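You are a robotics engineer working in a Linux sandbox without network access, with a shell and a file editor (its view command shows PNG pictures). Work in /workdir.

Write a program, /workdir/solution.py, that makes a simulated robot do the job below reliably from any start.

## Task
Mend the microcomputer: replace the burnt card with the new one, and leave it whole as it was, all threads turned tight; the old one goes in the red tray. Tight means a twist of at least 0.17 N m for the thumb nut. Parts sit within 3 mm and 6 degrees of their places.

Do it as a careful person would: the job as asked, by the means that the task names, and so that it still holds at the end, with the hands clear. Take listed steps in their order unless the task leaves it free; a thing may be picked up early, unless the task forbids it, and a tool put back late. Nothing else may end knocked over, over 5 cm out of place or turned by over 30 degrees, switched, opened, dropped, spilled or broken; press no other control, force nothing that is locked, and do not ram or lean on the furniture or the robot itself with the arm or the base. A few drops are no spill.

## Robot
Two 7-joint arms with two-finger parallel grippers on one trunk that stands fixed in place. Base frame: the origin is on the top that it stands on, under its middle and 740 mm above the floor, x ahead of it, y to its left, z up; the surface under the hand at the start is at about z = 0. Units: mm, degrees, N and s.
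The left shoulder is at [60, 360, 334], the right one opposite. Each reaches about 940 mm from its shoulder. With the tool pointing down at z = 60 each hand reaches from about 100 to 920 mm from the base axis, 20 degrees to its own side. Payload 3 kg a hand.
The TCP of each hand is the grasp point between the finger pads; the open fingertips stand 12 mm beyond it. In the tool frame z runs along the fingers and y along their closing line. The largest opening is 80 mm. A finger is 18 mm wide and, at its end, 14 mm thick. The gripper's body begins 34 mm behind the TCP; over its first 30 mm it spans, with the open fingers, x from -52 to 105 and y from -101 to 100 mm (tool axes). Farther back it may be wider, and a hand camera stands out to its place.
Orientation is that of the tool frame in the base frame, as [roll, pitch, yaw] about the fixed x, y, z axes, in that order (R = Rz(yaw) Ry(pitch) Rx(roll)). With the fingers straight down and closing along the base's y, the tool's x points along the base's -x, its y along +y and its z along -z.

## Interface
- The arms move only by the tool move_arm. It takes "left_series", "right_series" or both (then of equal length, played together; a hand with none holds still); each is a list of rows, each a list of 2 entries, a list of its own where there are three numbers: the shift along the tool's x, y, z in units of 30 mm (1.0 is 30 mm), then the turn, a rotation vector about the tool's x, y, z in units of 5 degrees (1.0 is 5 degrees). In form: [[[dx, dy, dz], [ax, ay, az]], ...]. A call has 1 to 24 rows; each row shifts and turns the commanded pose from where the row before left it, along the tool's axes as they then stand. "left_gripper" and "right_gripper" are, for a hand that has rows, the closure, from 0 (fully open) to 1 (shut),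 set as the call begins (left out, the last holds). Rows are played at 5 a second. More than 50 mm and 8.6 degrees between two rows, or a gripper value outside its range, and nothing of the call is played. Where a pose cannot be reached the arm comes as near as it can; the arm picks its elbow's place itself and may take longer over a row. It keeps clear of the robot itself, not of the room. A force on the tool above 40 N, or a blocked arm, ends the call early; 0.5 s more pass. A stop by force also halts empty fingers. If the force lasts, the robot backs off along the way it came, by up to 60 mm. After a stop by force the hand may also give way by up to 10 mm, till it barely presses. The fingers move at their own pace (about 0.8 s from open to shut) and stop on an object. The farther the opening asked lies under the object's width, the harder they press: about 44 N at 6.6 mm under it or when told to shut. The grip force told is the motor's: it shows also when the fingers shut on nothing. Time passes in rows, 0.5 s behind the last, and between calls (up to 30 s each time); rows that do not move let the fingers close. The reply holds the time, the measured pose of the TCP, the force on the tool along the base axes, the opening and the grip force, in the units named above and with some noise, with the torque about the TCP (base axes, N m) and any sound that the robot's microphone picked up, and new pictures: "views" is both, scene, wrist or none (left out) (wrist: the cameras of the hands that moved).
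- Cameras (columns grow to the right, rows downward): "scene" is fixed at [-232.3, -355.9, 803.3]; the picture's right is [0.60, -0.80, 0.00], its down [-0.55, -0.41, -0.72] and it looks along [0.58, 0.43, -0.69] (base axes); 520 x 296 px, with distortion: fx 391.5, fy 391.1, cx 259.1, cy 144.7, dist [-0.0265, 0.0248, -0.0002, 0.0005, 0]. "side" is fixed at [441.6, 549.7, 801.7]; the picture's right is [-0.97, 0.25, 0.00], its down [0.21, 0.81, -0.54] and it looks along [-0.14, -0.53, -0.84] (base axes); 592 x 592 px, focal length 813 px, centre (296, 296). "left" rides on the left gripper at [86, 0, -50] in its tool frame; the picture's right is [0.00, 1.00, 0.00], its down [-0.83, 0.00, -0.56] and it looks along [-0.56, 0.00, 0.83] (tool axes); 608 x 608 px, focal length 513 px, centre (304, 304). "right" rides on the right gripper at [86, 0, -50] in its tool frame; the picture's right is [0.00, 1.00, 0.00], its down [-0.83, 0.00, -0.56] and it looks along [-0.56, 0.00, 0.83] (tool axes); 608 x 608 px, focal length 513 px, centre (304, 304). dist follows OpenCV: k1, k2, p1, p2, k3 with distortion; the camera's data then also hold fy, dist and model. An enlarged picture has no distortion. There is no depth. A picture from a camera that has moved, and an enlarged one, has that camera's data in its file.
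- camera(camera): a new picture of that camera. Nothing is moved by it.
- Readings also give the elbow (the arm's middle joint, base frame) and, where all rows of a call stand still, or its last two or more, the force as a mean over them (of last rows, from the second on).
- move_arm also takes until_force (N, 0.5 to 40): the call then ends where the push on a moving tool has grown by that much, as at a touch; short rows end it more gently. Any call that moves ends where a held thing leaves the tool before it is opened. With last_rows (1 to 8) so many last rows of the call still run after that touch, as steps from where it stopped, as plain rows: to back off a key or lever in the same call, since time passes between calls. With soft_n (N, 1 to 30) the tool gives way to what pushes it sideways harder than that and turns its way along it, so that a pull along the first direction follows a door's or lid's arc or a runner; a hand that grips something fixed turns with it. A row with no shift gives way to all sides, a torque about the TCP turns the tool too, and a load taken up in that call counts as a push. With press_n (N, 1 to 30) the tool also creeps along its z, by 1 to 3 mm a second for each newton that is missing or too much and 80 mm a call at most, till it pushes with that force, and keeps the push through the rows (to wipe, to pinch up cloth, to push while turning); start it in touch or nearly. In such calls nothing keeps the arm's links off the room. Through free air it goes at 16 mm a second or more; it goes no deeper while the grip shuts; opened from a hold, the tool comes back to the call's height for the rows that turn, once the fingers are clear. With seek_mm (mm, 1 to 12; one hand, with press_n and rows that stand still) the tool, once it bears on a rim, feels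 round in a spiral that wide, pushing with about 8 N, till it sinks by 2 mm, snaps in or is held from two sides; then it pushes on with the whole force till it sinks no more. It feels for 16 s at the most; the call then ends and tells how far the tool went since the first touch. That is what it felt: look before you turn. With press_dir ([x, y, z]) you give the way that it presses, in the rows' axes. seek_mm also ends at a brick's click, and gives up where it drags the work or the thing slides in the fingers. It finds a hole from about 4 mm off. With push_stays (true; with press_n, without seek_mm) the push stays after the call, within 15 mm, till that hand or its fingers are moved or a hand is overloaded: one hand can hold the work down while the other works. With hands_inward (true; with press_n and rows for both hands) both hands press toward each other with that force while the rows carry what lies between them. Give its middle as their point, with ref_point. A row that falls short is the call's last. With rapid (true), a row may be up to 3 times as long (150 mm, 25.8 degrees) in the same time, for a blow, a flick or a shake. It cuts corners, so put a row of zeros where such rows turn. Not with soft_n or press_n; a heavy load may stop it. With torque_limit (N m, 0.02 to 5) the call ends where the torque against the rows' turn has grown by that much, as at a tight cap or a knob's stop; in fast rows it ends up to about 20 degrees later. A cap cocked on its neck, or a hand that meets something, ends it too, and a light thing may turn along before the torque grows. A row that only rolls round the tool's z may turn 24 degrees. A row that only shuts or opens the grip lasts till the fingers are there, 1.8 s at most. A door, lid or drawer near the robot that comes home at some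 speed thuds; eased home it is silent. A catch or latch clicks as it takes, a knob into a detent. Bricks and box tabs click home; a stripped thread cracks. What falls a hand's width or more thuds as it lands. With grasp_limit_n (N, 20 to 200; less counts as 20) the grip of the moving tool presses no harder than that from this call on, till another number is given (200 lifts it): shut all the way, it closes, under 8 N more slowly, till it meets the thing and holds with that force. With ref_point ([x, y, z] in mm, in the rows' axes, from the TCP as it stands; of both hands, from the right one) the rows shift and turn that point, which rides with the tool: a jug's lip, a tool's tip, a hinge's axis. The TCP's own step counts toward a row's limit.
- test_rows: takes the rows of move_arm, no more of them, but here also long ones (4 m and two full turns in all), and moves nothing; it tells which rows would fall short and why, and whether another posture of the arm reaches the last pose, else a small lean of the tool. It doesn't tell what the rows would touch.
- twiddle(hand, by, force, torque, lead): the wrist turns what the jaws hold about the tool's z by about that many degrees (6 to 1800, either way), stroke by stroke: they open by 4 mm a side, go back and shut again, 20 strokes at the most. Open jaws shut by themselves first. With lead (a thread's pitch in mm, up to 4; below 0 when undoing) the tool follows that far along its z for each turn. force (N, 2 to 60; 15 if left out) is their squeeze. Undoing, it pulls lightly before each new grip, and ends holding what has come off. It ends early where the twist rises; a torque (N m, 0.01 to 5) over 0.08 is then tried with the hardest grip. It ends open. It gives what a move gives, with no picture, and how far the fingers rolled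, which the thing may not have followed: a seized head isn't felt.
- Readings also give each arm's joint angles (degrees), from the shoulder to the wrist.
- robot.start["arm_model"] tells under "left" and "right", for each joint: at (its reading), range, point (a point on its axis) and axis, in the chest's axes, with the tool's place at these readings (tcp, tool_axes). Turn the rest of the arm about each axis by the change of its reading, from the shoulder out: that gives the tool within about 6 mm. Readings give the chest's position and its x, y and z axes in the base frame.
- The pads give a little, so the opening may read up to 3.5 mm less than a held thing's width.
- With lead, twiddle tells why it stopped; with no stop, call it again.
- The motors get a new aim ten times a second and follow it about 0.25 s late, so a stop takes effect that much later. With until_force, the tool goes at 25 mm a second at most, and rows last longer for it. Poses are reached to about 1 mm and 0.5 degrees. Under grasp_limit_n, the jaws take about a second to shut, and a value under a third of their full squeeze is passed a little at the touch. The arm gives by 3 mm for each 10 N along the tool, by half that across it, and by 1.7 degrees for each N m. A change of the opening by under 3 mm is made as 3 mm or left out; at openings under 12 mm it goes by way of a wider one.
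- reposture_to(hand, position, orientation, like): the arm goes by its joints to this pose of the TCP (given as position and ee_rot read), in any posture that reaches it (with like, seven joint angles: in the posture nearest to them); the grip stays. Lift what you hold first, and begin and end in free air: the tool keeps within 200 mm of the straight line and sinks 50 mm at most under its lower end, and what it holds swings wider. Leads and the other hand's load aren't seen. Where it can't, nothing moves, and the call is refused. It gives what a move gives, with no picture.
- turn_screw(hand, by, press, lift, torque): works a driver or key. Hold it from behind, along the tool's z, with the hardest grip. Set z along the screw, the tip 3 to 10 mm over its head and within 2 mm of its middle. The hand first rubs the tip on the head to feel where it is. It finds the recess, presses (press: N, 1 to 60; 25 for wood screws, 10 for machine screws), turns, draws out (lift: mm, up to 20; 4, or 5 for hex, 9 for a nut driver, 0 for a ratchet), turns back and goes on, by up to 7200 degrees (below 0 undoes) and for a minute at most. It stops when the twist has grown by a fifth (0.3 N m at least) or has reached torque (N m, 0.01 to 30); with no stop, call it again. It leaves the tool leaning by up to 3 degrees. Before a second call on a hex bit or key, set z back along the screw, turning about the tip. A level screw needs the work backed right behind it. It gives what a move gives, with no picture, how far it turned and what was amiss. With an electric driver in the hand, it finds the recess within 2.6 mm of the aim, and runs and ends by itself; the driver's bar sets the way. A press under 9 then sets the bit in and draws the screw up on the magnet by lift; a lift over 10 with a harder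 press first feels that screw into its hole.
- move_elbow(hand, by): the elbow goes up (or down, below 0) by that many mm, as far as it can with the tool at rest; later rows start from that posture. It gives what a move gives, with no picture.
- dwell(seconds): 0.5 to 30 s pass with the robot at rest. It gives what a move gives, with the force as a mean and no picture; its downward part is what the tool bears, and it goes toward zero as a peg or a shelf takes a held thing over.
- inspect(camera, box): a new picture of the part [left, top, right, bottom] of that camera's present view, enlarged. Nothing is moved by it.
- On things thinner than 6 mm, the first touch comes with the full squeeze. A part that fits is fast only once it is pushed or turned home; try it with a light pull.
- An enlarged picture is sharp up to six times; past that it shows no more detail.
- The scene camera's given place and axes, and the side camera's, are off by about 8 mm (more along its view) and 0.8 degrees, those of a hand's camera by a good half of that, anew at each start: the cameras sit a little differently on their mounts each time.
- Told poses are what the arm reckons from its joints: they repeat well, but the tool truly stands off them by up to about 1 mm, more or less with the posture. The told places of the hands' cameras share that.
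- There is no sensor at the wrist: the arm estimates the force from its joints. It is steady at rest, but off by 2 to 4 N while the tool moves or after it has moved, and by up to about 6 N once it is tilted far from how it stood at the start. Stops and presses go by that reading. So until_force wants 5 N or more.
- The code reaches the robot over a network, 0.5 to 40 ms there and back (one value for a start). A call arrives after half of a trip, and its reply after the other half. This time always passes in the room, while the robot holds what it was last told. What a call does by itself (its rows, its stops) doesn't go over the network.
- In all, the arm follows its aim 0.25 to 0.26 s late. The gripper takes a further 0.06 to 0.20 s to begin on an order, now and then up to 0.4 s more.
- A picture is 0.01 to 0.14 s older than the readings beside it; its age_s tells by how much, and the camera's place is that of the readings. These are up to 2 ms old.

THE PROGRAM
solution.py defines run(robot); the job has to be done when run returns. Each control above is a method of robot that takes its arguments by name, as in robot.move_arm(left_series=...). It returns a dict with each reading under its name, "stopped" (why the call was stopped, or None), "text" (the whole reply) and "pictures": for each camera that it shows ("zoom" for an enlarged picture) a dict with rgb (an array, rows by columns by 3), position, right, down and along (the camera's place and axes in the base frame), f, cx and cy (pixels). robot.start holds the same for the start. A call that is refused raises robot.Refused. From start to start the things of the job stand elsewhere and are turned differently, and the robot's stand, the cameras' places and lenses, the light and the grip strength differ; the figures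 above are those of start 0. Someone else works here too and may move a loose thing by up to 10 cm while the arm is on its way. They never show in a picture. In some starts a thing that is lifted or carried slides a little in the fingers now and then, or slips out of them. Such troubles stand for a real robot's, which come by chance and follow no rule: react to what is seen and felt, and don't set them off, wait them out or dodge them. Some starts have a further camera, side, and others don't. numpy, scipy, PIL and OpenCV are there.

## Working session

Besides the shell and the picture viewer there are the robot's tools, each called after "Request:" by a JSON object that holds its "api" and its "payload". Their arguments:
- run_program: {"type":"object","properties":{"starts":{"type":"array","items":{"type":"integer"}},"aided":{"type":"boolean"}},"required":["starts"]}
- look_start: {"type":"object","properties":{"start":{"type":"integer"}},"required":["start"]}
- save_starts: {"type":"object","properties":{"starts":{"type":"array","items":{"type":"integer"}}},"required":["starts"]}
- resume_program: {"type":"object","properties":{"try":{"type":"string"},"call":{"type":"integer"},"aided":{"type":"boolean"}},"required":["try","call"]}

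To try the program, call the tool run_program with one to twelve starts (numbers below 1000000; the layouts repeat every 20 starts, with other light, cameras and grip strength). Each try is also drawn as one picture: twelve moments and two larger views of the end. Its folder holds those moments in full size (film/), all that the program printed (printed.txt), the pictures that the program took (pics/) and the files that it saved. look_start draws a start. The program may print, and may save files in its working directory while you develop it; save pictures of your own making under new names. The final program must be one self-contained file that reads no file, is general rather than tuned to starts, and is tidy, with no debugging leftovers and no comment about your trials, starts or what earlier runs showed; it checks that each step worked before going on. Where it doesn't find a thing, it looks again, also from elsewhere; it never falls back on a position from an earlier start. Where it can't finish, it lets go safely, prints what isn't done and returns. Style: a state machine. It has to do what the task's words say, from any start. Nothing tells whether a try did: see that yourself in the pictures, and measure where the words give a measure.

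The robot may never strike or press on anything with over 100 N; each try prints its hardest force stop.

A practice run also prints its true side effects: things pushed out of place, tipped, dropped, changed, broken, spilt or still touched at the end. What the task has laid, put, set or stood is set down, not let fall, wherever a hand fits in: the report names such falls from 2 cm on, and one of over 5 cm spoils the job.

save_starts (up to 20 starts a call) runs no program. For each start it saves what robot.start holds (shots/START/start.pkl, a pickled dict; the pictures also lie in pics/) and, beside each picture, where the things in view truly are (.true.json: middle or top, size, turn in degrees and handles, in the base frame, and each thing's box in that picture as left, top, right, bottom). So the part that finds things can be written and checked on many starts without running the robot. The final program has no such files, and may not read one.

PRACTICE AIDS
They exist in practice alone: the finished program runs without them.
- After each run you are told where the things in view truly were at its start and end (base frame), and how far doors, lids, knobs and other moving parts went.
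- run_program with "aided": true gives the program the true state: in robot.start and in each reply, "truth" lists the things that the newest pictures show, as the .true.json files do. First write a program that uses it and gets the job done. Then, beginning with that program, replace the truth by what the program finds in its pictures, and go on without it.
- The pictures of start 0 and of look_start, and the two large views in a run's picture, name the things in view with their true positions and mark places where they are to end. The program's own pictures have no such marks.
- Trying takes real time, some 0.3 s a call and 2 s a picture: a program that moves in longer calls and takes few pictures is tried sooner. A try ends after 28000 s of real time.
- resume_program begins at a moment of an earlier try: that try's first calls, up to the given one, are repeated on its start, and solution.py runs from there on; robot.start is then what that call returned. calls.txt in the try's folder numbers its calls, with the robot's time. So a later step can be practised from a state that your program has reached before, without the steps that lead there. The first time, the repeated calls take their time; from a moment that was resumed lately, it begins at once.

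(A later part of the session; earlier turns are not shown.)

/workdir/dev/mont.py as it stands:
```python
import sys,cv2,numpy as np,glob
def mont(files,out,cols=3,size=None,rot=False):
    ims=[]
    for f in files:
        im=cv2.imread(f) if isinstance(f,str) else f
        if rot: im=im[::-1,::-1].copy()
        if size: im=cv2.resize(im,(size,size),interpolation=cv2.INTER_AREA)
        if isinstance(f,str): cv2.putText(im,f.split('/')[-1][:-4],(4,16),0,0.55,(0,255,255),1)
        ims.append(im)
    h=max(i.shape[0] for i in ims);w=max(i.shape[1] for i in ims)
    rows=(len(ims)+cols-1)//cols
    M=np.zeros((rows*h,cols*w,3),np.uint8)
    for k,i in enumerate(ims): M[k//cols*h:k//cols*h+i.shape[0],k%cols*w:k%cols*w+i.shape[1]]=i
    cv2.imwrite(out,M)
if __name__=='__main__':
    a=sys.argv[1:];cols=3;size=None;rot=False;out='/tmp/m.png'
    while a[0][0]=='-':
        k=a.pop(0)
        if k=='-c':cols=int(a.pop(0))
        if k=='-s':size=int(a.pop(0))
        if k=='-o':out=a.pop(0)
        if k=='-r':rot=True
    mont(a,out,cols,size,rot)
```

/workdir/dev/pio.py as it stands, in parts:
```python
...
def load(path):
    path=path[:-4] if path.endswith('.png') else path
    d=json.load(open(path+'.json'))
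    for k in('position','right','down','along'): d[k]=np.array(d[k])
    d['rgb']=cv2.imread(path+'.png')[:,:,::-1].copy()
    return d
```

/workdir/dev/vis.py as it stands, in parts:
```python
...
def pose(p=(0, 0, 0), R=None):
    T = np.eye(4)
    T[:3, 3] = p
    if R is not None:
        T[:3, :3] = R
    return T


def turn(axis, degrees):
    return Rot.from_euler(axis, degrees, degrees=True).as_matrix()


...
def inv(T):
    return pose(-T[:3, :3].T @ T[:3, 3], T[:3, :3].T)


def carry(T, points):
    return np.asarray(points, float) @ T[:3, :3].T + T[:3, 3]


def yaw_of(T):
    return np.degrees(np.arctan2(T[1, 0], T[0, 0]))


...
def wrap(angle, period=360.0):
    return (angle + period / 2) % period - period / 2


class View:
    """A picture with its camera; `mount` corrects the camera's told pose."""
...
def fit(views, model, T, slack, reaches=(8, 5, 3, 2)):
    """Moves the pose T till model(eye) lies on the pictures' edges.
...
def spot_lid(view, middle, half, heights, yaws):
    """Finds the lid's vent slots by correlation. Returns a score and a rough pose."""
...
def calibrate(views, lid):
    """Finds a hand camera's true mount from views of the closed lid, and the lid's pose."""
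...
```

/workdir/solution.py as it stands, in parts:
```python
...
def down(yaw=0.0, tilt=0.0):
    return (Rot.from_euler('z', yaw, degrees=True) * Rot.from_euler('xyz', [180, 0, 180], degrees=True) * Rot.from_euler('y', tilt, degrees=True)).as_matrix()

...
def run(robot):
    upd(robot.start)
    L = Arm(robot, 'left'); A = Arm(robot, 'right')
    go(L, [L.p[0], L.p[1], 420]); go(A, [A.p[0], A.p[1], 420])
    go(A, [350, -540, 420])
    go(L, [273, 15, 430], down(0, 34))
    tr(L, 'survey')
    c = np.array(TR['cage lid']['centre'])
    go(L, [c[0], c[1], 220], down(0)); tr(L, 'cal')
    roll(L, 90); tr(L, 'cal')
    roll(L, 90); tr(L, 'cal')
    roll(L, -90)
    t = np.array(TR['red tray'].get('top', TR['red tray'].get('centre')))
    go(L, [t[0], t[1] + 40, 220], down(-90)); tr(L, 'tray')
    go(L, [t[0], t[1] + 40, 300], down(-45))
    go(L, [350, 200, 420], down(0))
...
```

View /tmp/m.png

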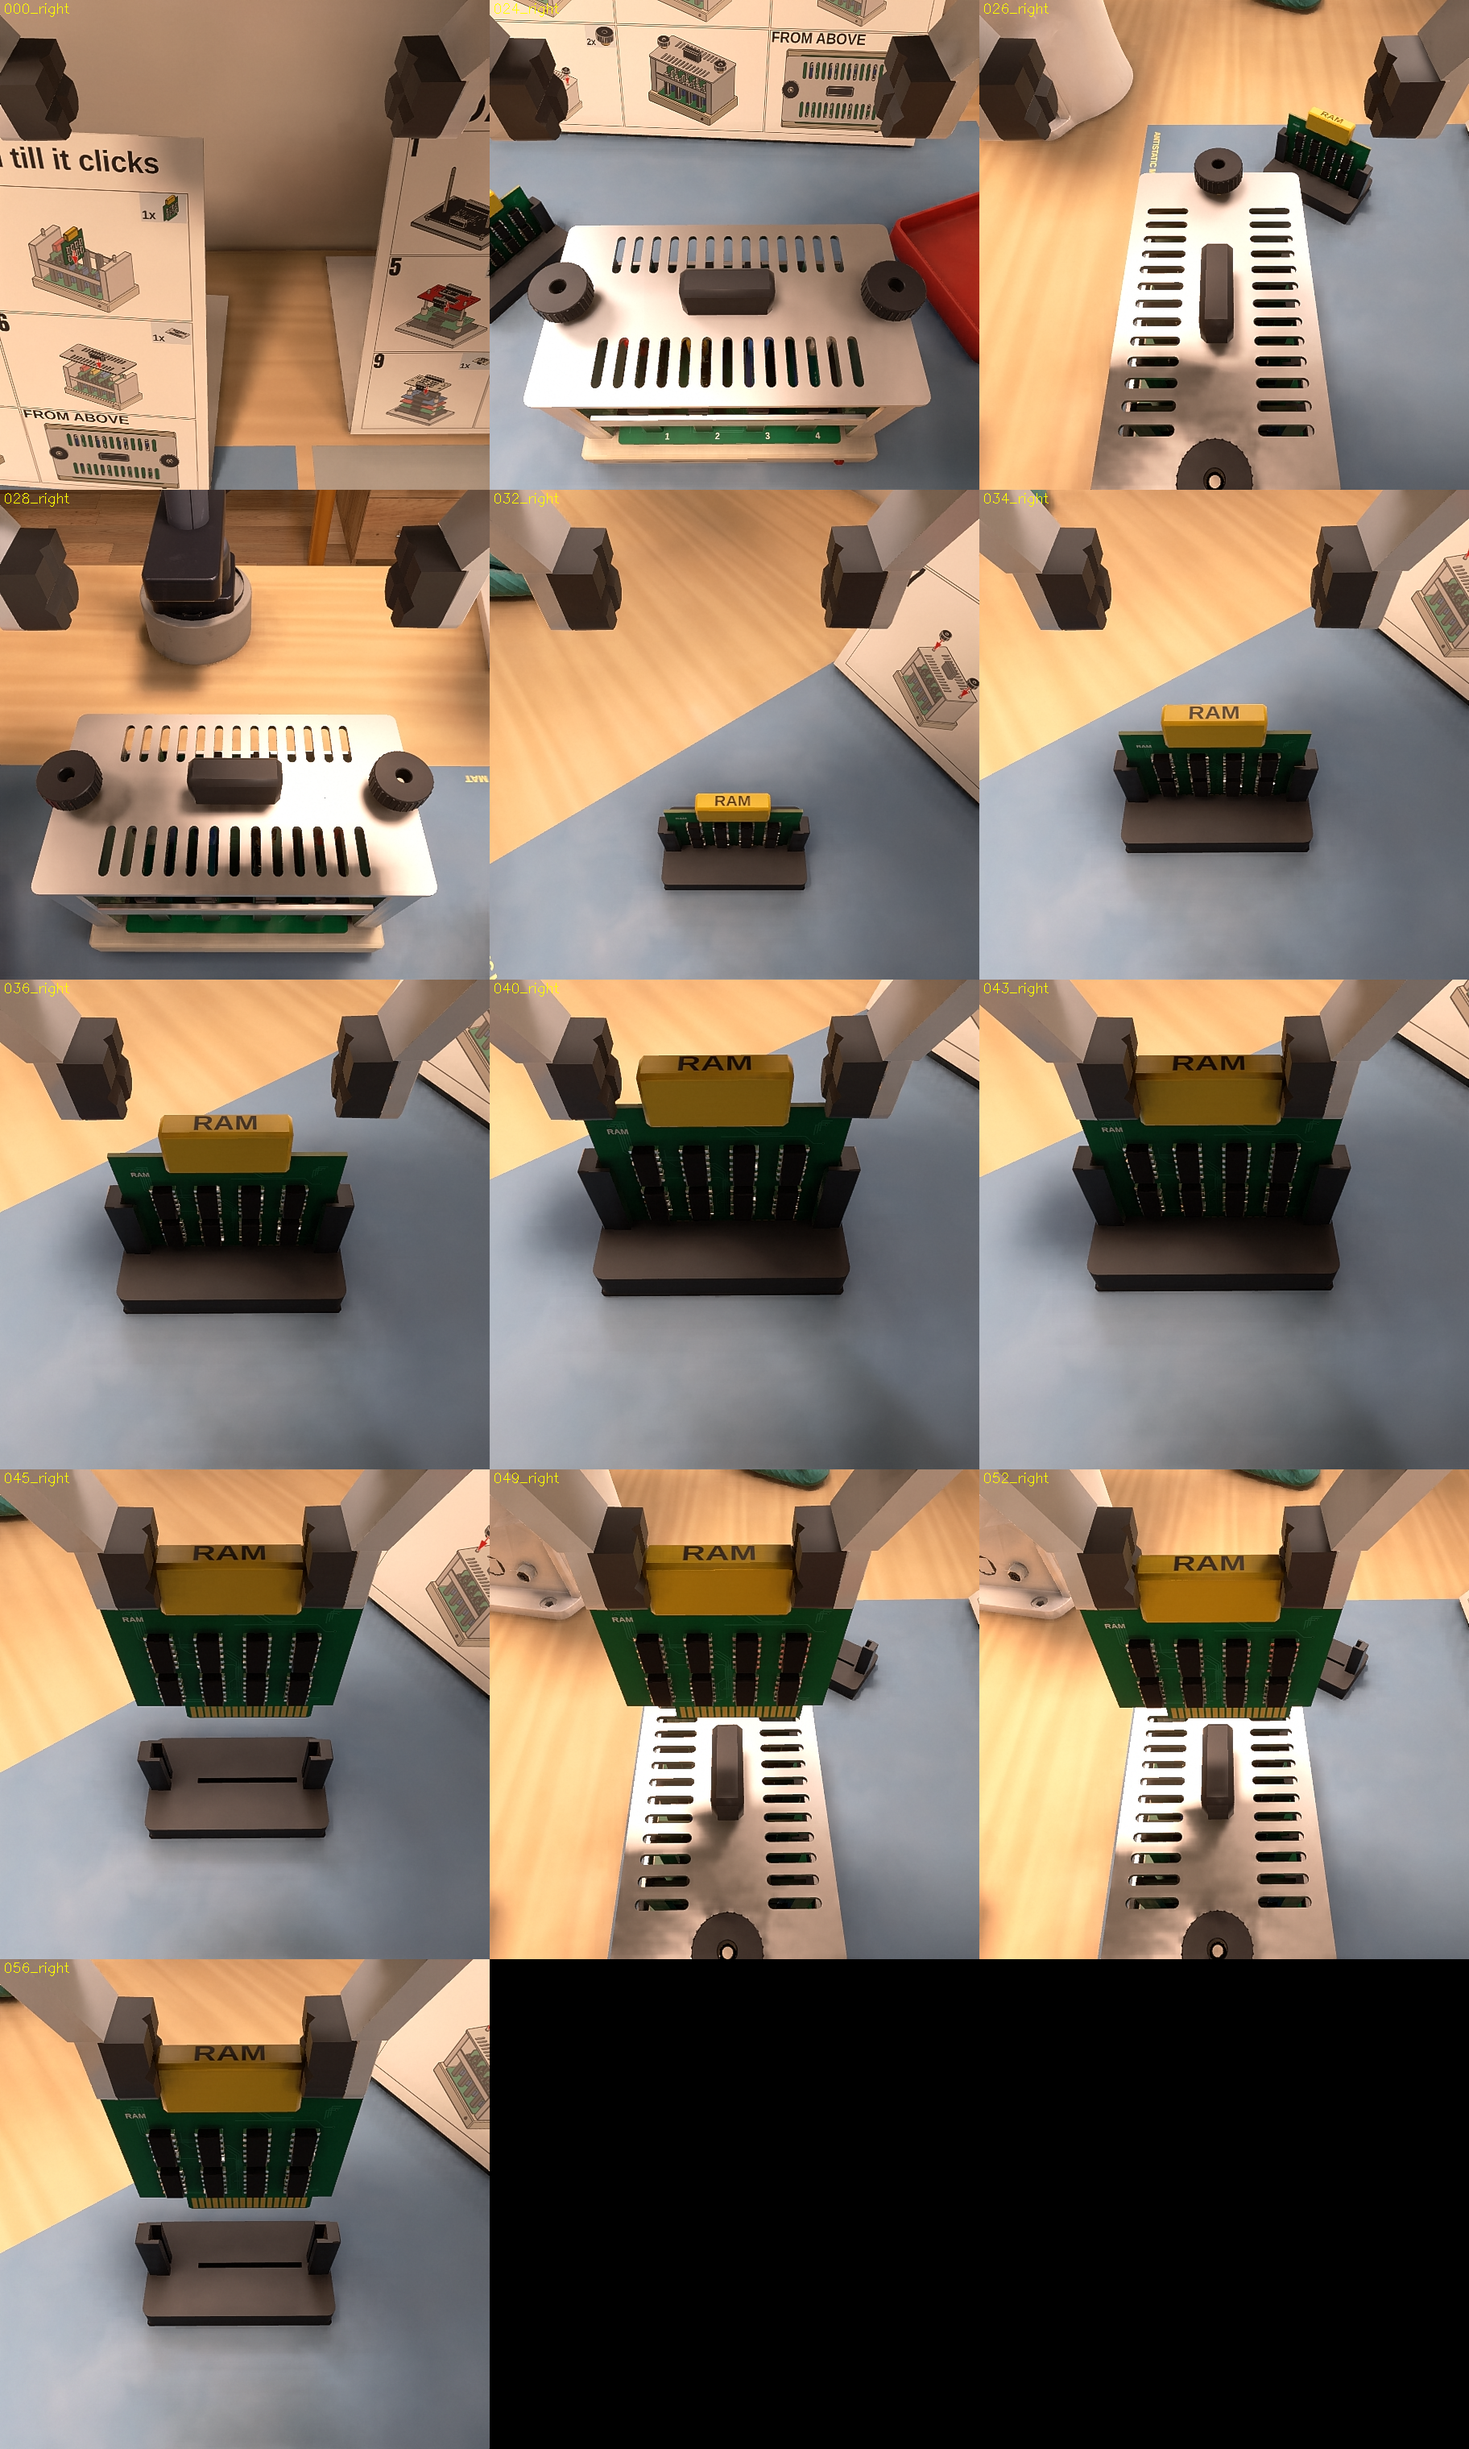

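```bash
cd /workdir/dev && python t4.py && python -c "
import pickle
s=pickle.load(open('/workdir/shots/0/start.pkl','rb'))
print(s.keys()); print(s['arm_model']['right']); print(s['text'][-1500:])"
```

```text
0 ['Lnut 127', 'Llid 98', 'Rnut 92', 'Rlid 74']
1 ['Lnut 60', 'Llid 24', 'Rnut 48', 'Rlid 20']
2 ['Lnut 185', 'Llid 164', 'Rnut 87', 'Rlid 66']
3 ['Lnut 213', 'Llid 186', 'Rnut 122', 'Rlid 104']
4 ['Lnut 135', 'Llid 106', 'Rnut 100', 'Rlid 84']
5 ['Lnut 220', 'Llid 190', 'Rnut 112', 'Rlid 100']
6 ['Lnut 261', 'Llid 232', 'Rnut 166', 'Rlid 154']
7 ['Lnut 180', 'Llid 159', 'Rnut 108', 'Rlid 108']
8 ['Lnut 259', 'Llid 225', 'Rnut 132', 'Rlid 114']
9 ['Lnut 219', 'Llid 185', 'Rnut 96', 'Rlid 72']
10 ['Lnut 124', 'Llid 88', 'Rnut 76', 'Rlid 60']
11 ['Lnut 216', 'Llid 189', 'Rnut 113', 'Rlid 108']
12 ['Lnut 196', 'Llid 161', 'Rnut 76', 'Rlid 48']
13 ['Lnut 122', 'Llid 90', 'Rnut 64', 'Rlid 52']
14 ['Lnut 268', 'Llid 241', 'Rnut 154', 'Rlid 136']
15 ['Lnut 251', 'Llid 215', 'Rnut 120', 'Rlid 100']
16 ['Lnut 155', 'Llid 137', 'Rnut 100', 'Rlid 96']
17 ['Lnut 162', 'Llid 134', 'Rnut 76', 'Rlid 51']
18 ['Lnut 59', 'Llid 21', 'Rnut 58', 'Rlid 40']
19 ['Lnut 129', 'Llid 103', 'Rnut 44', 'Rlid 16']
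dict_keys(['stopped', 'text', 't', 'left_position', 'left_ee_rot', 'left_wrist_force', 'left_ft_torque', 'left_width', 'left_grasp_force', 'left_joint angles', 'left_elbow', 'right_position', 'right_ee_rot', 'right_wrist_force', 'right_ft_torque', 'right_width', 'right_grasp_force', 'right_joint angles', 'right_elbow', 'chest position', 'chest axes', 'pictures', 'arm_model'])
{'at': [0.36, -9.7, -0.2, 132.63, -0.04, 57.07, 0.18], 'range': [[-164.0, 164.0], [-99.0, 99.0], [-164.0, 164.0], [6.0, 174.0], [-164.0, 164.0], [-33.0, 179.0], [-209.0, 119.0]], 'point': [[60.0, -360.0, 0.0], [60.0, -360.0, 0.0], [6.8, -360.3, 311.5], [88.1, -360.1, 325.4], [455.2, -359.0, 185.9], [455.2, -359.0, 185.9], [543.2, -358.7, 78.9]], 'axis': [[0.0, 0.0, 1.0], [-0.0062, 1.0, 0.0], [-0.1684, -0.001, 0.9857], [-0.0028, 1.0, 0.0006], [0.8393, 0.0027, -0.5437], [-0.0032, 1.0, 0.0001], [0.0, 0.0001, -1.0]], 'slides': [False, False, False, False, False, False, False], 'tcp': [543.2, -358.7, -21.1], 'tool_axes': [[-1.0, -0.0001, 0.0], [-0.0001, 1.0, 0.0001], [0.0, 0.0001, -1.0]]}
t: 0.0
left_position: [567.8, 220.2, 290.0]
left_ee_rot: [180.0, 0.0, 180.0]
left_wrist_force: [0.0, 0.0, 0.0]
left_ft_torque: [0.0, 0.0, 0.0]
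left_width: 79.9
left_grasp_force: 0.1
left_joint angles: [10.3, -0.9, 5.1, 126.2, 0.1, 54.8, 15.3]
left_elbow: [134.0, 339.1, 650.9]
right_position: [543.1, -358.7, 312.8]
right_ee_rot: [180.0, 0.0, 180.0]
right_wrist_force: [0.0, 0.0, 0.0]
right_ft_torque: [0.0, 0.0, 0.0]
right_width: 79.9
right_grasp_force: 0.1
right_joint angles: [0.4, -9.7, -0.2, 132.6, 0.0, 57.1, 0.2]
right_elbow: [88.1, -359.9, 659.1]
chest position: [-0.1, 0.0, 333.8]
chest axes: [[1.0, 0.0, 0.0], [0.0, 1.0, 0.0], [0.0, 0.0, 1.0]]
```

View /tmp/m.png

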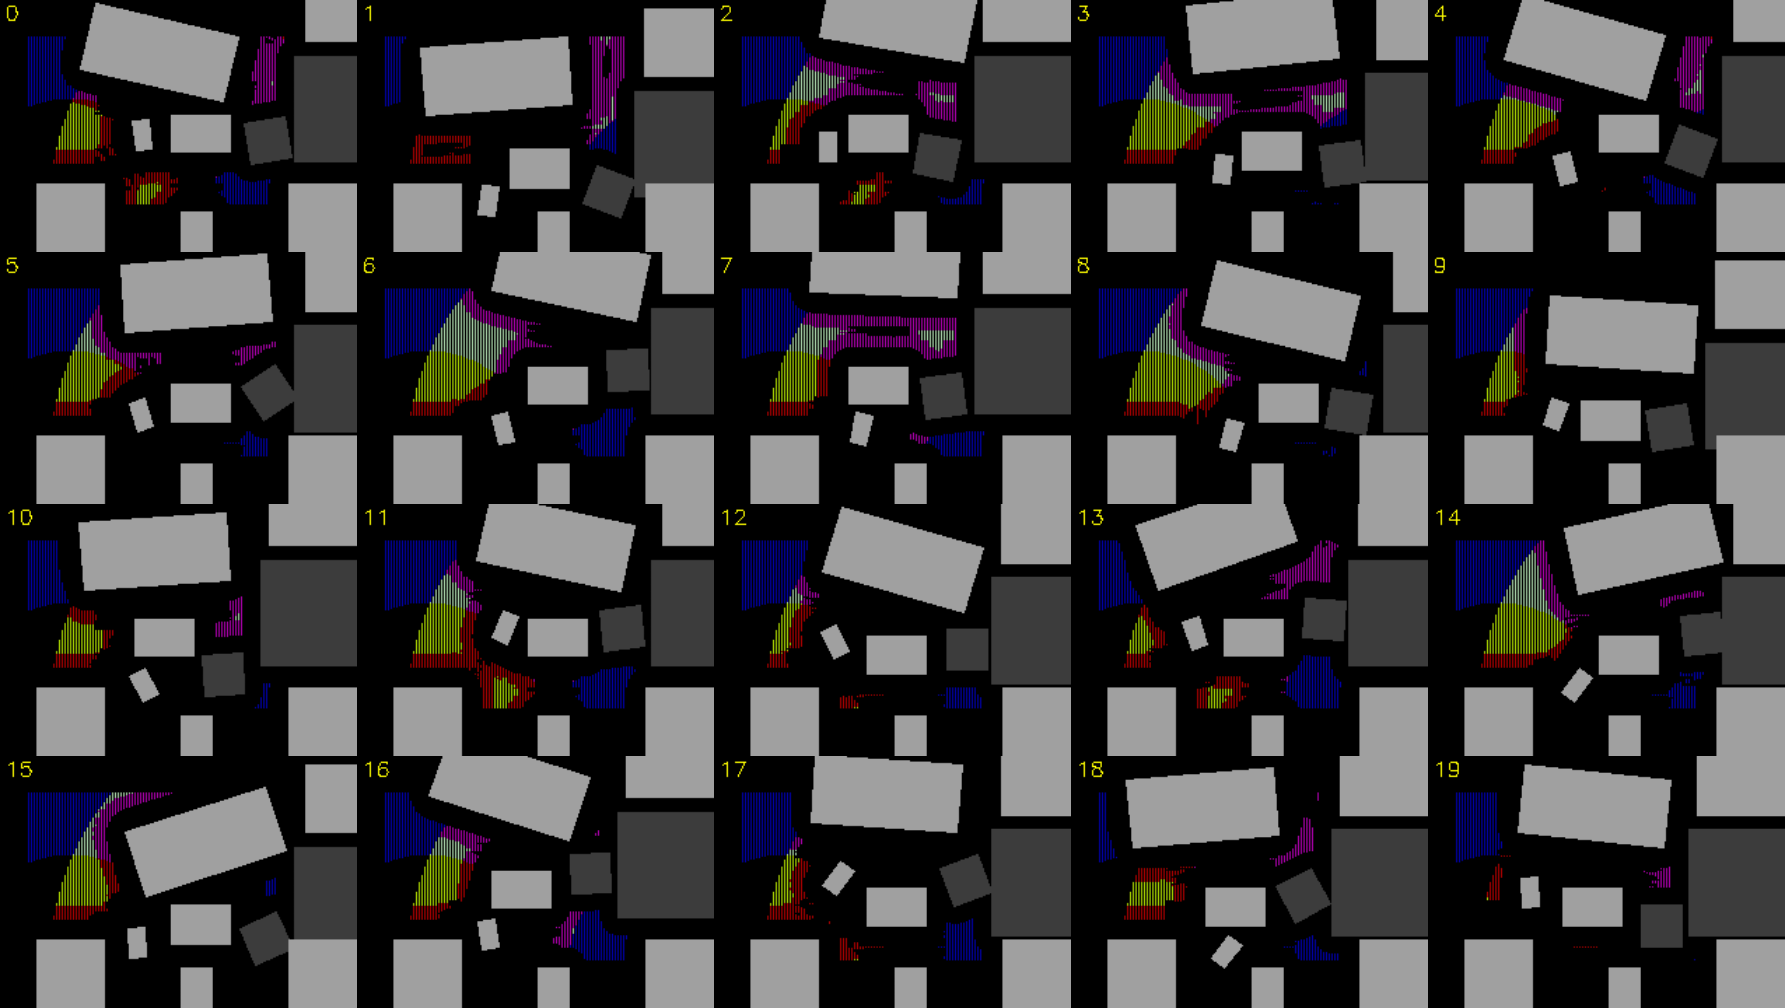

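```bash
cd /workdir/dev && cat > arm.py <<'EOF'


POINT_DOWN = turn('y', 180)
STILL = [[0, 0, 0], [0, 0, 0]]


class Trouble(Exception):
    """A step did not go as it should."""


def hand_pose(x, y, z, yaw=0.0, tilt=0.0):
    """Fingers down; at yaw 0 they close along y. A tilt of 34 makes the camera look straight down."""
    return pose((x, y, z), turn('z', yaw) @ POINT_DOWN @ turn('y', tilt))


def raised(T, by):
    return pose((0, 0, by)) @ T


class Arm:
    """One arm with its gripper and hand camera."""

    def __init__(self, robot, hand):
        self.robot, self.hand = robot, hand
        self.sense = 1 if hand == 'right' else -1
        self.shoulder = np.array([60.0, -360.0 * self.sense])
        self.mount = None
        self.read(robot.start)

    def read(self, reply):
        self.reply = reply
        self.T = pose(reply[self.hand + '_position'],
                      Rot.from_euler('xyz', reply[self.hand + '_ee_rot'], degrees=True).as_matrix())
        self.force = np.array(reply[self.hand + '_wrist_force'], float)
        self.twist = reply[self.hand + '_ft_torque'][2]
        self.width = reply[self.hand + '_width']
        trace(self)
        return reply

    @property
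    def z(self):
        return self.T[2, 3]

    def bearing(self, p):
        """Direction and distance of a point from the shoulder's upright axis."""
        d = np.asarray(p)[..., :2] - self.shoulder
        return np.degrees(np.arctan2(d[..., 1], d[..., 0])), np.hypot(d[..., 0], d[..., 1])

    def roll_range(self, p):
        """The lowest and highest yaw that the wrist allows at a point."""
        middle = self.bearing(p)[0] + 45 * self.sense
        return middle - 140, middle + 140

    def heading(self, T):
        """The yaw of a tool pose, counted so that the wrist never has to pass its stop."""
        middle = np.mean(self.roll_range(T[:3, 3]))
        return middle + wrap(np.degrees(np.arctan2(-T[0, 1], T[1, 1])) - middle)

    def rows_to(self, goal, step, swing=False):
        """Rows along the straight line to a pose, or with `swing` on an arc round the shoulder."""
        ends = (self.T, goal)
        yaws = [self.heading(T) for T in ends]
        leans = [turn('z', -yaw) @ T[:3, :3] for yaw, T in zip(yaws, ends)]
        lean = Rot.from_matrix(leans[0].T @ leans[1]).as_rotvec()
        polar = np.array([self.bearing(T[:3, 3]) for T in ends])
        length = np.linalg.norm(goal[:3, 3] - self.T[:3, 3])
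        if swing:
            length = np.linalg.norm([np.radians(np.ptp(polar[:, 0])) * polar[:, 1].max(),
                                     np.ptp(polar[:, 1]), goal[2, 3] - self.z])
        angle = abs(yaws[1] - yaws[0]) + np.degrees(np.linalg.norm(lean))
        count = int(np.ceil(max(length / step, angle / 8.4, 1)))
        rows, last = [], self.T
        for s in np.arange(1, count + 1) / count:
            p = (1 - s) * self.T[:3, 3] + s * goal[:3, 3]
            if swing:
                direction, radius = (1 - s) * polar[0] + s * polar[1]
                p[:2] = self.shoulder + radius * turn('z', direction)[:2, 0]
            T = pose(p, turn('z', yaws[0] + s * (yaws[1] - yaws[0])) @ leans[0] @ Rot.from_rotvec(s * lean).as_matrix())
            change = inv(last) @ T
            rows.append([(change[:3, 3] / 30).tolist(),
                         (Rot.from_matrix(change[:3, :3]).as_rotvec(degrees=True) / 5).tolist()])
            last = T
        return rows

    def play(self, rows, opening=None, **options):
        """Plays rows. Returns why they were stopped, or None."""
        if opening is not None:
            options[self.hand + '_gripper'] = float(1 - opening / 80)
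        for first in range(0, len(rows), 24):
            self.read(self.robot.move_arm(**{self.hand + '_series': rows[first:first + 24]}, **options))
            if self.reply['stopped']:
                break
        return self.reply['stopped']

    def go(self, goal, step=45.0, swing=False, **options):
        """Moves through free air."""
        stopped = self.play(self.rows_to(goal, step, swing), **options)
        if stopped or np.linalg.norm(self.T[:3, 3] - goal[:3, 3]) > 8:
            raise Trouble(f'the {self.hand} hand did not get where it was sent')

    def settle(self, goal, within=0.25):
        """Takes out what the joints' friction leaves of a move."""
        for _ in range(3):
            if np.linalg.norm(self.T[:3, 3] - goal[:3, 3]) < within:
                break
            self.go(goal)

    def feel(self, goal, force=6.0, step=2.0):
        """Moves slowly toward a pose. True if something stopped the hand on the way."""
        return bool(self.play(self.rows_to(goal, step), until_force=force))

    def rise(self, z, step=45.0):
        if self.z < z - 1:
            self.go(raised(self.T, z - self.z), step)

    def travel(self, goal, height, **options):
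        """Goes up to `height`, over and down to a pose."""
        self.rise(height)
        over = raised(goal, max(0.0, height - goal[2, 3]))
        self.go(over, swing=True, **options)
        if over[2, 3] > goal[2, 3] + 1:
            self.go(goal)

    def roll(self, degrees, **options):
        """Turns about the fingers' axis, clockwise from above. Returns why it stopped, or None."""
        count = int(np.ceil(abs(degrees) / 23.9))
        return self.play([[[0, 0, 0], [0, 0, degrees / count / 5]]] * count, **options)

    def open(self, opening):
        self.play([STILL], opening)

    def shut(self, force):
        self.play([STILL], 0, grasp_limit_n=force)

    def look(self):
        return View(self.read(self.robot.camera(camera=self.hand))['pictures'][self.hand], self.mount)

    def stand_by(self):
        """Swings the arm out to its own side, out of the other's way."""
        self.travel(hand_pose(140, -810 * self.sense, 380, -50 * self.sense), 380)
EOF
cat > dbg.py <<'EOF'


import pickle as _pickle, time as _time
_LOG = open('log.txt', 'w', buffering=1)
_N = [0]
TRUE = {}
np.set_printoptions(precision=2, suppress=True, linewidth=200)


def note(*a):
    print(*a, file=_LOG)


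def show(T):
    if T is None: return 'None'
    return '[%.2f %.2f %.2f | %.2f %.2f %.2f]' % (*T[:3, 3], *Rot.from_matrix(T[:3, :3]).as_euler('xyz', degrees=True))


def trace(arm):
    r, h = arm.reply, arm.hand
    for t in r.get('truth', []):
        n = t['name']
        if n == 'leaflet' and t['centre'][1] < -300: continue
        if n == 'thumb nut': continue
        TRUE[n] = t
    if any(t['name'] == 'thumb nut' for t in r.get('truth', [])):
        TRUE['nuts'] = [(t['centre'], t['yaw'], t['tilt']) for t in r['truth'] if t['name'] == 'thumb nut']
    extra = [l for l in r['text'].split('\n') if l.strip() and not l.startswith(('left_', 'right_', 'chest', 't:')) and 'allow a turn' not in l]
    import sys
    f = sys._getframe(2); names = []
    while f and f.f_code.co_name != 'run' and len(names) < 4:
        if f.f_code.co_name != 'play': names.append(f.f_code.co_name)
        f = f.f_back
    note('  #%d t%.1f %s %s p[%.1f %.1f %.1f] y%.1f F%s T%s w%.1f g%.0f q%s' % (_N[0], r['t'], h[0].upper(), '<'.join(names), *arm.T[:3, 3], arm.heading(arm.T),
         arm.force.round(1).tolist(), r[h + '_ft_torque'], arm.width, r[h + '_grasp_force'], [int(q) for q in r[h + '_joint angles']]), ' | '.join(extra)[:400])


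class Counted:
    def __init__(s, robot, n0=0):
        s._r = robot; s.start = robot.start; s.Refused = robot.Refused; _N[0] = n0
    def __getattr__(s, k):
        f = getattr(s._r, k)
        def g(**kw):
            _N[0] += 1
            return f(**kw)
        return g


def true(*names):
    for n in names:
        t = TRUE.get(n)
        note('    TRUE', n, t if n == 'nuts' or t is None else (t.get('centre', t.get('top')), t.get('yaw'), t.get('tilt'), t.get('foot_top_z')))
EOF
cat > e5.py <<'EOF'


def calib(A, lid):
    x, y = lid[:2, 3]
    A.travel(hand_pose(x, y, 220, 0), 330)
    views = [A.look()]
    for _ in range(2):
        A.roll(-90 * A.sense); views.append(A.look())
    A.mount, lid = calibrate(views, lid)
    note('mount', show(A.mount), 'lid', show(lid)); true('cage lid', 'nuts')
    return lid

def see_lid(A, lid):
    v = A.look()
    T, share = fit([v], lid_model, lid, (3, 3, 0, 0, 0, 2), (12, 6, 3, 2))
    note('lid', show(T), round(share, 2)); true('cage lid', 'nuts')
    return T

def undo(A, lid, side):
    x, y, _ = carry(lid, (0, side * 72, 0))
    lo, hi = A.roll_range((x, y))
    A.go(hand_pose(x, y, 200, A.sense * 90), opening=34)
    lid = see_lid(A, lid)
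    x, y, _ = carry(lid, (0, side * 72, 0))
    A.go(hand_pose(x, y, 150, A.sense * 90))
    see_lid(A, lid)
    A.roll(A.sense * 90 - lo)
    A.go(hand_pose(x, y, 135, lo)); A.look()
    g = hand_pose(x, y, 120, lo)
    A.go(g, 8); A.settle(g); A.look()
    for k in range(12):
        A.shut(30)
        A.roll(-(hi - lo))
        z = A.z
        if k >= 3:
            held = A.feel(raised(A.T, 5), 5, 1)
            if not held:
                A.look(); true('cage lid', 'nuts')
                break
            A.go(raised(A.T, z - A.z))
        A.open(32)
        A.roll(hi - lo)
        A.go(hand_pose(x, y, 120 + (k + 1) * (hi - lo) / 360, lo))
        if k in (2, 5): A.look(); true('cage lid', 'nuts')
    A.rise(150, 10); A.look(); true('cage lid', 'nuts')
    return lid

def put(A, x, y, z, yaw, opening):
    A.travel(hand_pose(x, y, z + 50, yaw), 320); A.look(); true('cage lid', 'nuts')
    A.go(hand_pose(x, y, z + 6, yaw), 20)
    A.feel(hand_pose(x, y, z - 5, yaw), 5, 1)
    A.open(opening); A.look()
    A.go(raised(A.T, 40), 15); A.look(); true('cage lid', 'nuts')

def run(robot):
    robot = Counted(robot)
    L, R = Arm(robot, 'left'), Arm(robot, 'right')
    L.rise(400); R.stand_by()
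    L.go(hand_pose(470, 400, 430, 0, 34)); L.look()
    L.go(hand_pose(273, 15, 430, 0, 34)); v = L.look()
    score, lid = spot_lid(v, (230, 15), 150, [105], np.arange(-90, 90, 3.))
    lid = calib(L, lid)
    lid = undo(L, lid, -1)
    put(L, 520, 540, 16, -90, 40)
    L.stand_by()
    lid = calib(R, lid)
    lid = undo(R, lid, 1)
    put(R, 270, 340, 16, 90, 40)
    R.stand_by()
    x, y = lid[:2, 3]
    L.travel(hand_pose(x, y, 200, -90), 330, opening=34)
    lid = see_lid(L, lid); x, y = lid[:2, 3]; yaw = yaw_of(lid) - 90
    L.go(hand_pose(x, y, 140, yaw)); lid = see_lid(L, lid); x, y = lid[:2, 3]; yaw = yaw_of(lid) - 90
    g = hand_pose(x, y, 120, yaw)
    L.go(g, 10); L.settle(g); L.shut(40); L.look()
    L.feel(raised(L.T, 20), 8, 2); L.look(); true('cage lid')
    L.rise(200); L.look(); true('cage lid')
    put(L, 420, 470, 17, -90, 34)
    L.travel(hand_pose(x, y + 14, 220, -90), 330, opening=52); L.look(); true('burnt card')
    L.roll(-90); L.look(); L.roll(180); L.look(); L.roll(-90)
    L.go(hand_pose(x, y + 14, 160, yaw)); L.look()
    L.go(hand_pose(x, y + 14, 125, yaw)); L.look()
    note('MOUNTS', repr(L.mount.tolist()), repr(R.mount.tolist()), repr(lid.tolist()))
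EOF
cat vis.py dbg.py arm.py e5.py > ../solution.py; cd ..; python -c "import solution" ; rm -f log.txt
```

```text
(no output)
```

Request:
{"api": "run_program", "payload": {"starts": [0,6,8,14], "aided": true}}

```text
start 0: the program crashed; ended at 7 s after 5 calls; force stops 0; side effects: none; picture: runs/006_start0/film.png
truly, at the start (base frame, mm): cage lid middle [280.0, -10.0, 115.0], turned -90.0 degrees; processor card middle [280.0, 32.0, 66.0], turned -90.0 degrees; new card middle [276.0, 155.0, 41.0], turned -83.0 degrees; program card middle [280.0, -24.0, 66.0], turned -90.0 degrees; serial card middle [280.0, -52.0, 66.0], turned -90.0 degrees; thumb nut middle [280.0, 62.0, 114.0], turned -90.0 degrees; thumb nut middle [280.0, -82.0, 114.0], turned -90.0 degrees; burnt card middle [280.0, 4.0, 66.0], turned -90.0 degrees; red tray top [260.0, -205.0, 4.0], turned 100.0 degrees; leaflet middle [511.0, 106.0, 133.0], turned -103.0 degrees; leaflet middle [640.0, -520.0, 133.0], turned -90.0 degrees; red rig board middle [333.0, -360.0, 11.0], turned -93.0 degrees; rig base middle [355.0, -520.0, 48.0], turned -90.0 degrees; card stand middle [276.0, 155.0, 22.0], turned -83.0 degrees; nylon spacer middle [261.0, -393.0, 8.0], turned -90.0 degrees; nylon spacer middle [257.0, -350.0, 8.0], turned -90.0 degrees
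truly, at the end (base frame, mm): cage lid middle [280.0, -10.0, 115.0], turned -90.0 degrees; processor card middle [280.0, 32.0, 66.0], turned -90.0 degrees; new card middle [276.0, 155.0, 41.0], turned -83.0 degrees; program card middle [280.0, -24.0, 66.0], turned -90.0 degrees; serial card middle [280.0, -52.0, 66.0], turned -90.0 degrees; thumb nut middle [280.0, 62.0, 114.0], turned -90.0 degrees; thumb nut middle [280.0, -82.0, 114.0], turned -90.0 degrees; burnt card middle [280.0, 4.0, 66.0], turned -90.0 degrees; red tray top [260.0, -205.0, 4.0], turned 100.0 degrees; black cartridge middle [270.0, -976.0, 9.0], turned -84.0 degrees
Traceback (most recent call last):
  File "solution.py", line 533, in run
    L.go(hand_pose(470, 400, 430, 0, 34)); L.look()
                                           ~~~~~~^^
  File "solution.py", line 470, in look
    return View(self.read(self.robot.camera(camera=self.hand))['pictures'][self.hand], self.mount)
                ~~~~~~~~~^^^^^^^^^^^^^^^^^^^^^^^^^^^^^^^^^^^^^
  File "solution.py", line 366, in read
    self.T = pose(reply[self.hand + '_position'],
                  ~~~~~^^^^^^^^^^^^^^^^^^^^^^^^^
KeyError: 'left_position'

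start 6: the program crashed; ended at 9 s after 5 calls; force stops 0; side effects: none; picture: runs/006_start6/film.png
truly, at the start (base frame, mm): cage lid middle [280.0, -10.0, 115.0], turned -90.0 degrees; new card middle [157.0, 144.0, 41.0], turned -77.0 degrees; thumb nut middle [280.0, 62.0, 114.0], turned -90.0 degrees; thumb nut middle [280.0, -82.0, 114.0], turned -90.0 degrees; leaflet middle [602.0, -51.0, 133.0], turned -102.0 degrees; leaflet middle [640.0, -520.0, 133.0], turned -90.0 degrees; white rig board middle [423.0, -360.0, 11.0], turned -88.0 degrees; red rig board middle [333.0, -360.0, 11.0], turned -93.0 degrees; card cage middle [280.0, -10.0, 58.0], turned -90.0 degrees; red tray middle [324.0, -213.0, 13.0], turned -89.0 degrees; rig base middle [355.0, -520.0, 48.0], turned -90.0 degrees
truly, at the end (base frame, mm): cage lid middle [280.0, -10.0, 115.0], turned -90.0 degrees; new card middle [157.0, 144.0, 41.0], turned -77.0 degrees; thumb nut middle [280.0, 62.0, 114.0], turned -90.0 degrees; thumb nut middle [280.0, -82.0, 114.0], turned -90.0 degrees; black cartridge middle [270.0, -976.0, 9.0], turned -84.0 degrees
Traceback (most recent call last):
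  File "solution.py", line 533, in run
    L.go(hand_pose(470, 400, 430, 0, 34)); L.look()
                                           ~~~~~~^^
  File "solution.py", line 470, in look
    return View(self.read(self.robot.camera(camera=self.hand))['pictures'][self.hand], self.mount)
                ~~~~~~~~~^^^^^^^^^^^^^^^^^^^^^^^^^^^^^^^^^^^^^
  File "solution.py", line 366, in read
    self.T = pose(reply[self.hand + '_position'],
                  ~~~~~^^^^^^^^^^^^^^^^^^^^^^^^^
KeyError: 'left_position'

start 8: the program crashed; ended at 9 s after 5 calls; force stops 0; side effects: none; picture: runs/006_start8/film.png
truly, at the start (base frame, mm): cage lid middle [230.0, -60.0, 115.0], turned -90.0 degrees; processor card middle [230.0, -18.0, 66.0], turned -90.0 degrees; new card middle [139.0, 103.0, 41.0], turned -106.0 degrees; program card middle [230.0, -74.0, 66.0], turned -90.0 degrees; serial card middle [230.0, -102.0, 66.0], turned -90.0 degrees; thumb nut middle [230.0, 12.0, 114.0], turned -90.0 degrees; thumb nut middle [230.0, -132.0, 114.0], turned -90.0 degrees; burnt card middle [230.0, -46.0, 66.0], turned -90.0 degrees; red tray top [206.0, -231.0, 4.0], turned 80.0 degrees; leaflet middle [590.0, -570.0, 133.0], turned -90.0 degrees; leaflet middle [494.0, -38.0, 133.0], turned -104.0 degrees; white rig board middle [373.0, -410.0, 11.0], turned -88.0 degrees; red rig board middle [283.0, -410.0, 11.0], turned -93.0 degrees; rig base middle [305.0, -570.0, 48.0], turned -90.0 degrees; nylon spacer middle [211.0, -443.0, 8.0], turned -90.0 degrees; nylon spacer middle [207.0, -486.0, 8.0], turned -90.0 degrees
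truly, at the end (base frame, mm): cage lid middle [230.0, -60.0, 115.0], turned -90.0 degrees; processor card middle [230.0, -18.0, 66.0], turned -90.0 degrees; new card middle [139.0, 103.0, 41.0], turned -106.0 degrees; program card middle [230.0, -74.0, 66.0], turned -90.0 degrees; serial card middle [230.0, -102.0, 66.0], turned -90.0 degrees; thumb nut middle [230.0, 12.0, 114.0], turned -90.0 degrees; thumb nut middle [230.0, -132.0, 114.0], turned -90.0 degrees; burnt card middle [230.0, -46.0, 66.0], turned -90.0 degrees; red tray top [206.0, -231.0, 4.0], turned 80.0 degrees; brass thumb nut middle [209.0, -599.0, 9.0], turned -90.0 degrees; black cartridge middle [220.0, -1026.0, 9.0], turned -84.0 degrees
Traceback (most recent call last):
  File "solution.py", line 533, in run
    L.go(hand_pose(470, 400, 430, 0, 34)); L.look()
                                           ~~~~~~^^
  File "solution.py", line 470, in look
    return View(self.read(self.robot.camera(camera=self.hand))['pictures'][self.hand], self.mount)
                ~~~~~~~~~^^^^^^^^^^^^^^^^^^^^^^^^^^^^^^^^^^^^^
  File "solution.py", line 366, in read
    self.T = pose(reply[self.hand + '_position'],
                  ~~~~~^^^^^^^^^^^^^^^^^^^^^^^^^
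KeyError: 'left_position'

start 14: the program crashed; ended at 8 s after 5 calls; force stops 0; side effects: none; picture: runs/006_start14/film.png
truly, at the start (base frame, mm): cage lid middle [230.0, -10.0, 115.0], turned -90.0 degrees; processor card middle [230.0, 32.0, 66.0], turned -90.0 degrees; new card middle [145.0, 136.0, 41.0], turned -127.0 degrees; program card middle [230.0, -24.0, 66.0], turned -90.0 degrees; serial card middle [230.0, -52.0, 66.0], turned -90.0 degrees; thumb nut middle [230.0, 62.0, 114.0], turned -90.0 degrees; thumb nut middle [230.0, -82.0, 114.0], turned -90.0 degrees; burnt card middle [230.0, 4.0, 66.0], turned -90.0 degrees; red tray top [290.0, -222.0, 4.0], turned 96.0 degrees; leaflet middle [590.0, -520.0, 133.0], turned -90.0 degrees; white rig board middle [373.0, -360.0, 11.0], turned -88.0 degrees; leaflet middle [544.0, -53.0, 133.0], turned -77.0 degrees; red rig board middle [283.0, -360.0, 11.0], turned -93.0 degrees; red tray middle [290.0, -222.0, 13.0], turned -84.0 degrees; rig base middle [305.0, -520.0, 48.0], turned -90.0 degrees; nylon spacer middle [211.0, -307.0, 8.0], turned -90.0 degrees
truly, at the end (base frame, mm): cage lid middle [230.0, -10.0, 115.0], turned -90.0 degrees; processor card middle [230.0, 32.0, 66.0], turned -90.0 degrees; new card middle [145.0, 136.0, 41.0], turned -127.0 degrees; program card middle [230.0, -24.0, 66.0], turned -90.0 degrees; serial card middle [230.0, -52.0, 66.0], turned -90.0 degrees; thumb nut middle [230.0, 62.0, 114.0], turned -90.0 degrees; thumb nut middle [230.0, -82.0, 114.0], turned -90.0 degrees; burnt card middle [230.0, 4.0, 66.0], turned -90.0 degrees; red tray top [290.0, -222.0, 4.0], turned 96.0 degrees; black cartridge middle [220.0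, -976.0, 9.0], turned -84.0 degrees; pink chip case middle [217.0, -1054.0, 10.0], turned -95.0 degrees
Traceback (most recent call last):
  File "solution.py", line 533, in run
    L.go(hand_pose(470, 400, 430, 0, 34)); L.look()
                                           ~~~~~~^^
  File "solution.py", line 470, in look
    return View(self.read(self.robot.camera(camera=self.hand))['pictures'][self.hand], self.mount)
                ~~~~~~~~~^^^^^^^^^^^^^^^^^^^^^^^^^^^^^^^^^^^^^
  File "solution.py", line 366, in read
    self.T = pose(reply[self.hand + '_position'],
                  ~~~~~^^^^^^^^^^^^^^^^^^^^^^^^^
KeyError: 'left_position'
```

```bash
cd /workdir && cat runs/006_start0/log.txt runs/006_start0/calls.txt | cut -c1-260; cd dev && python - <<'EOF'
s=open('arm.py').read()
s=s.replace("""        return View(self.read(self.robot.camera(camera=self.hand))['pictures'][self.hand], self.mount)""","""        return View(self.robot.camera(camera=self.hand)['pictures'][self.hand], self.mount)""")
open('arm.py','w').write(s)
s=open('dbg.py').read()
s=s.replace("""def trace(arm):
    r, h = arm.reply, arm.hand
    for t""","""def absorb(r):
    for t""")
s=s.replace("""    extra = [l for""","""

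def trace(arm):
    r, h = arm.reply, arm.hand
    absorb(r)
    extra = [l for""")
s=s.replace("""            return f(**kw)
""","""            r = f(**kw)
            absorb(r)
            if k in ('camera', 'inspect'): note('  #%d picture' % _N[0], kw)
            return r
""")
open('dbg.py','w').write(s)
EOF
cat vis.py dbg.py arm.py e5.py > ../solution.py
```

```text
  #0 t0.0 L __init__ p[567.8 220.2 290.0] y-0.0 F[0.0, 0.0, 0.0] T[0.0, 0.0, 0.0] w79.9 g0 q[10, 0, 5, 126, 0, 54, 15] 
  #0 t0.0 R __init__ p[543.1 -358.7 312.8] y0.0 F[0.0, 0.0, 0.0] T[0.0, 0.0, 0.0] w79.9 g0 q[0, -9, 0, 132, 0, 57, 0] 
  #1 t1.2 L go<rise p[567.0 220.2 400.4] y0.0 F[-0.7, 1.8, -1.3] T[-0.11, -0.01, -0.03] w79.9 g0 q[10, -6, 5, 115, 0, 70, 15] 
  #2 t2.1 R go<rise<travel<stand_by p[542.8 -358.6 380.0] y0.0 F[-0.5, 2.5, -0.8] T[-0.2, 0.08, -0.15] w79.9 g0 q[0, -13, 0, 126, 0, 67, 0] 
  #3 t5.8 R go<travel<stand_by p[139.3 -809.9 379.7] y-50.1 F[-0.3, 0.4, -1.3] T[0.12, 0.01, 0.04] w79.9 g0 q[-36, -22, -38, 130, -14, 69, -17] 
  #4 t7.3 L go p[470.3 400.5 430.1] y0.0 F[0.6, 1.0, -1.9] T[-0.04, 0.15, 0.04] w79.9 g0 q[1, -3, -5, 106, -2, 111, -4] 
1 1.2 s move_arm
2 2.1 s move_arm
3 5.8 s move_arm
4 7.3 s move_arm
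5 7.3 s camera
```

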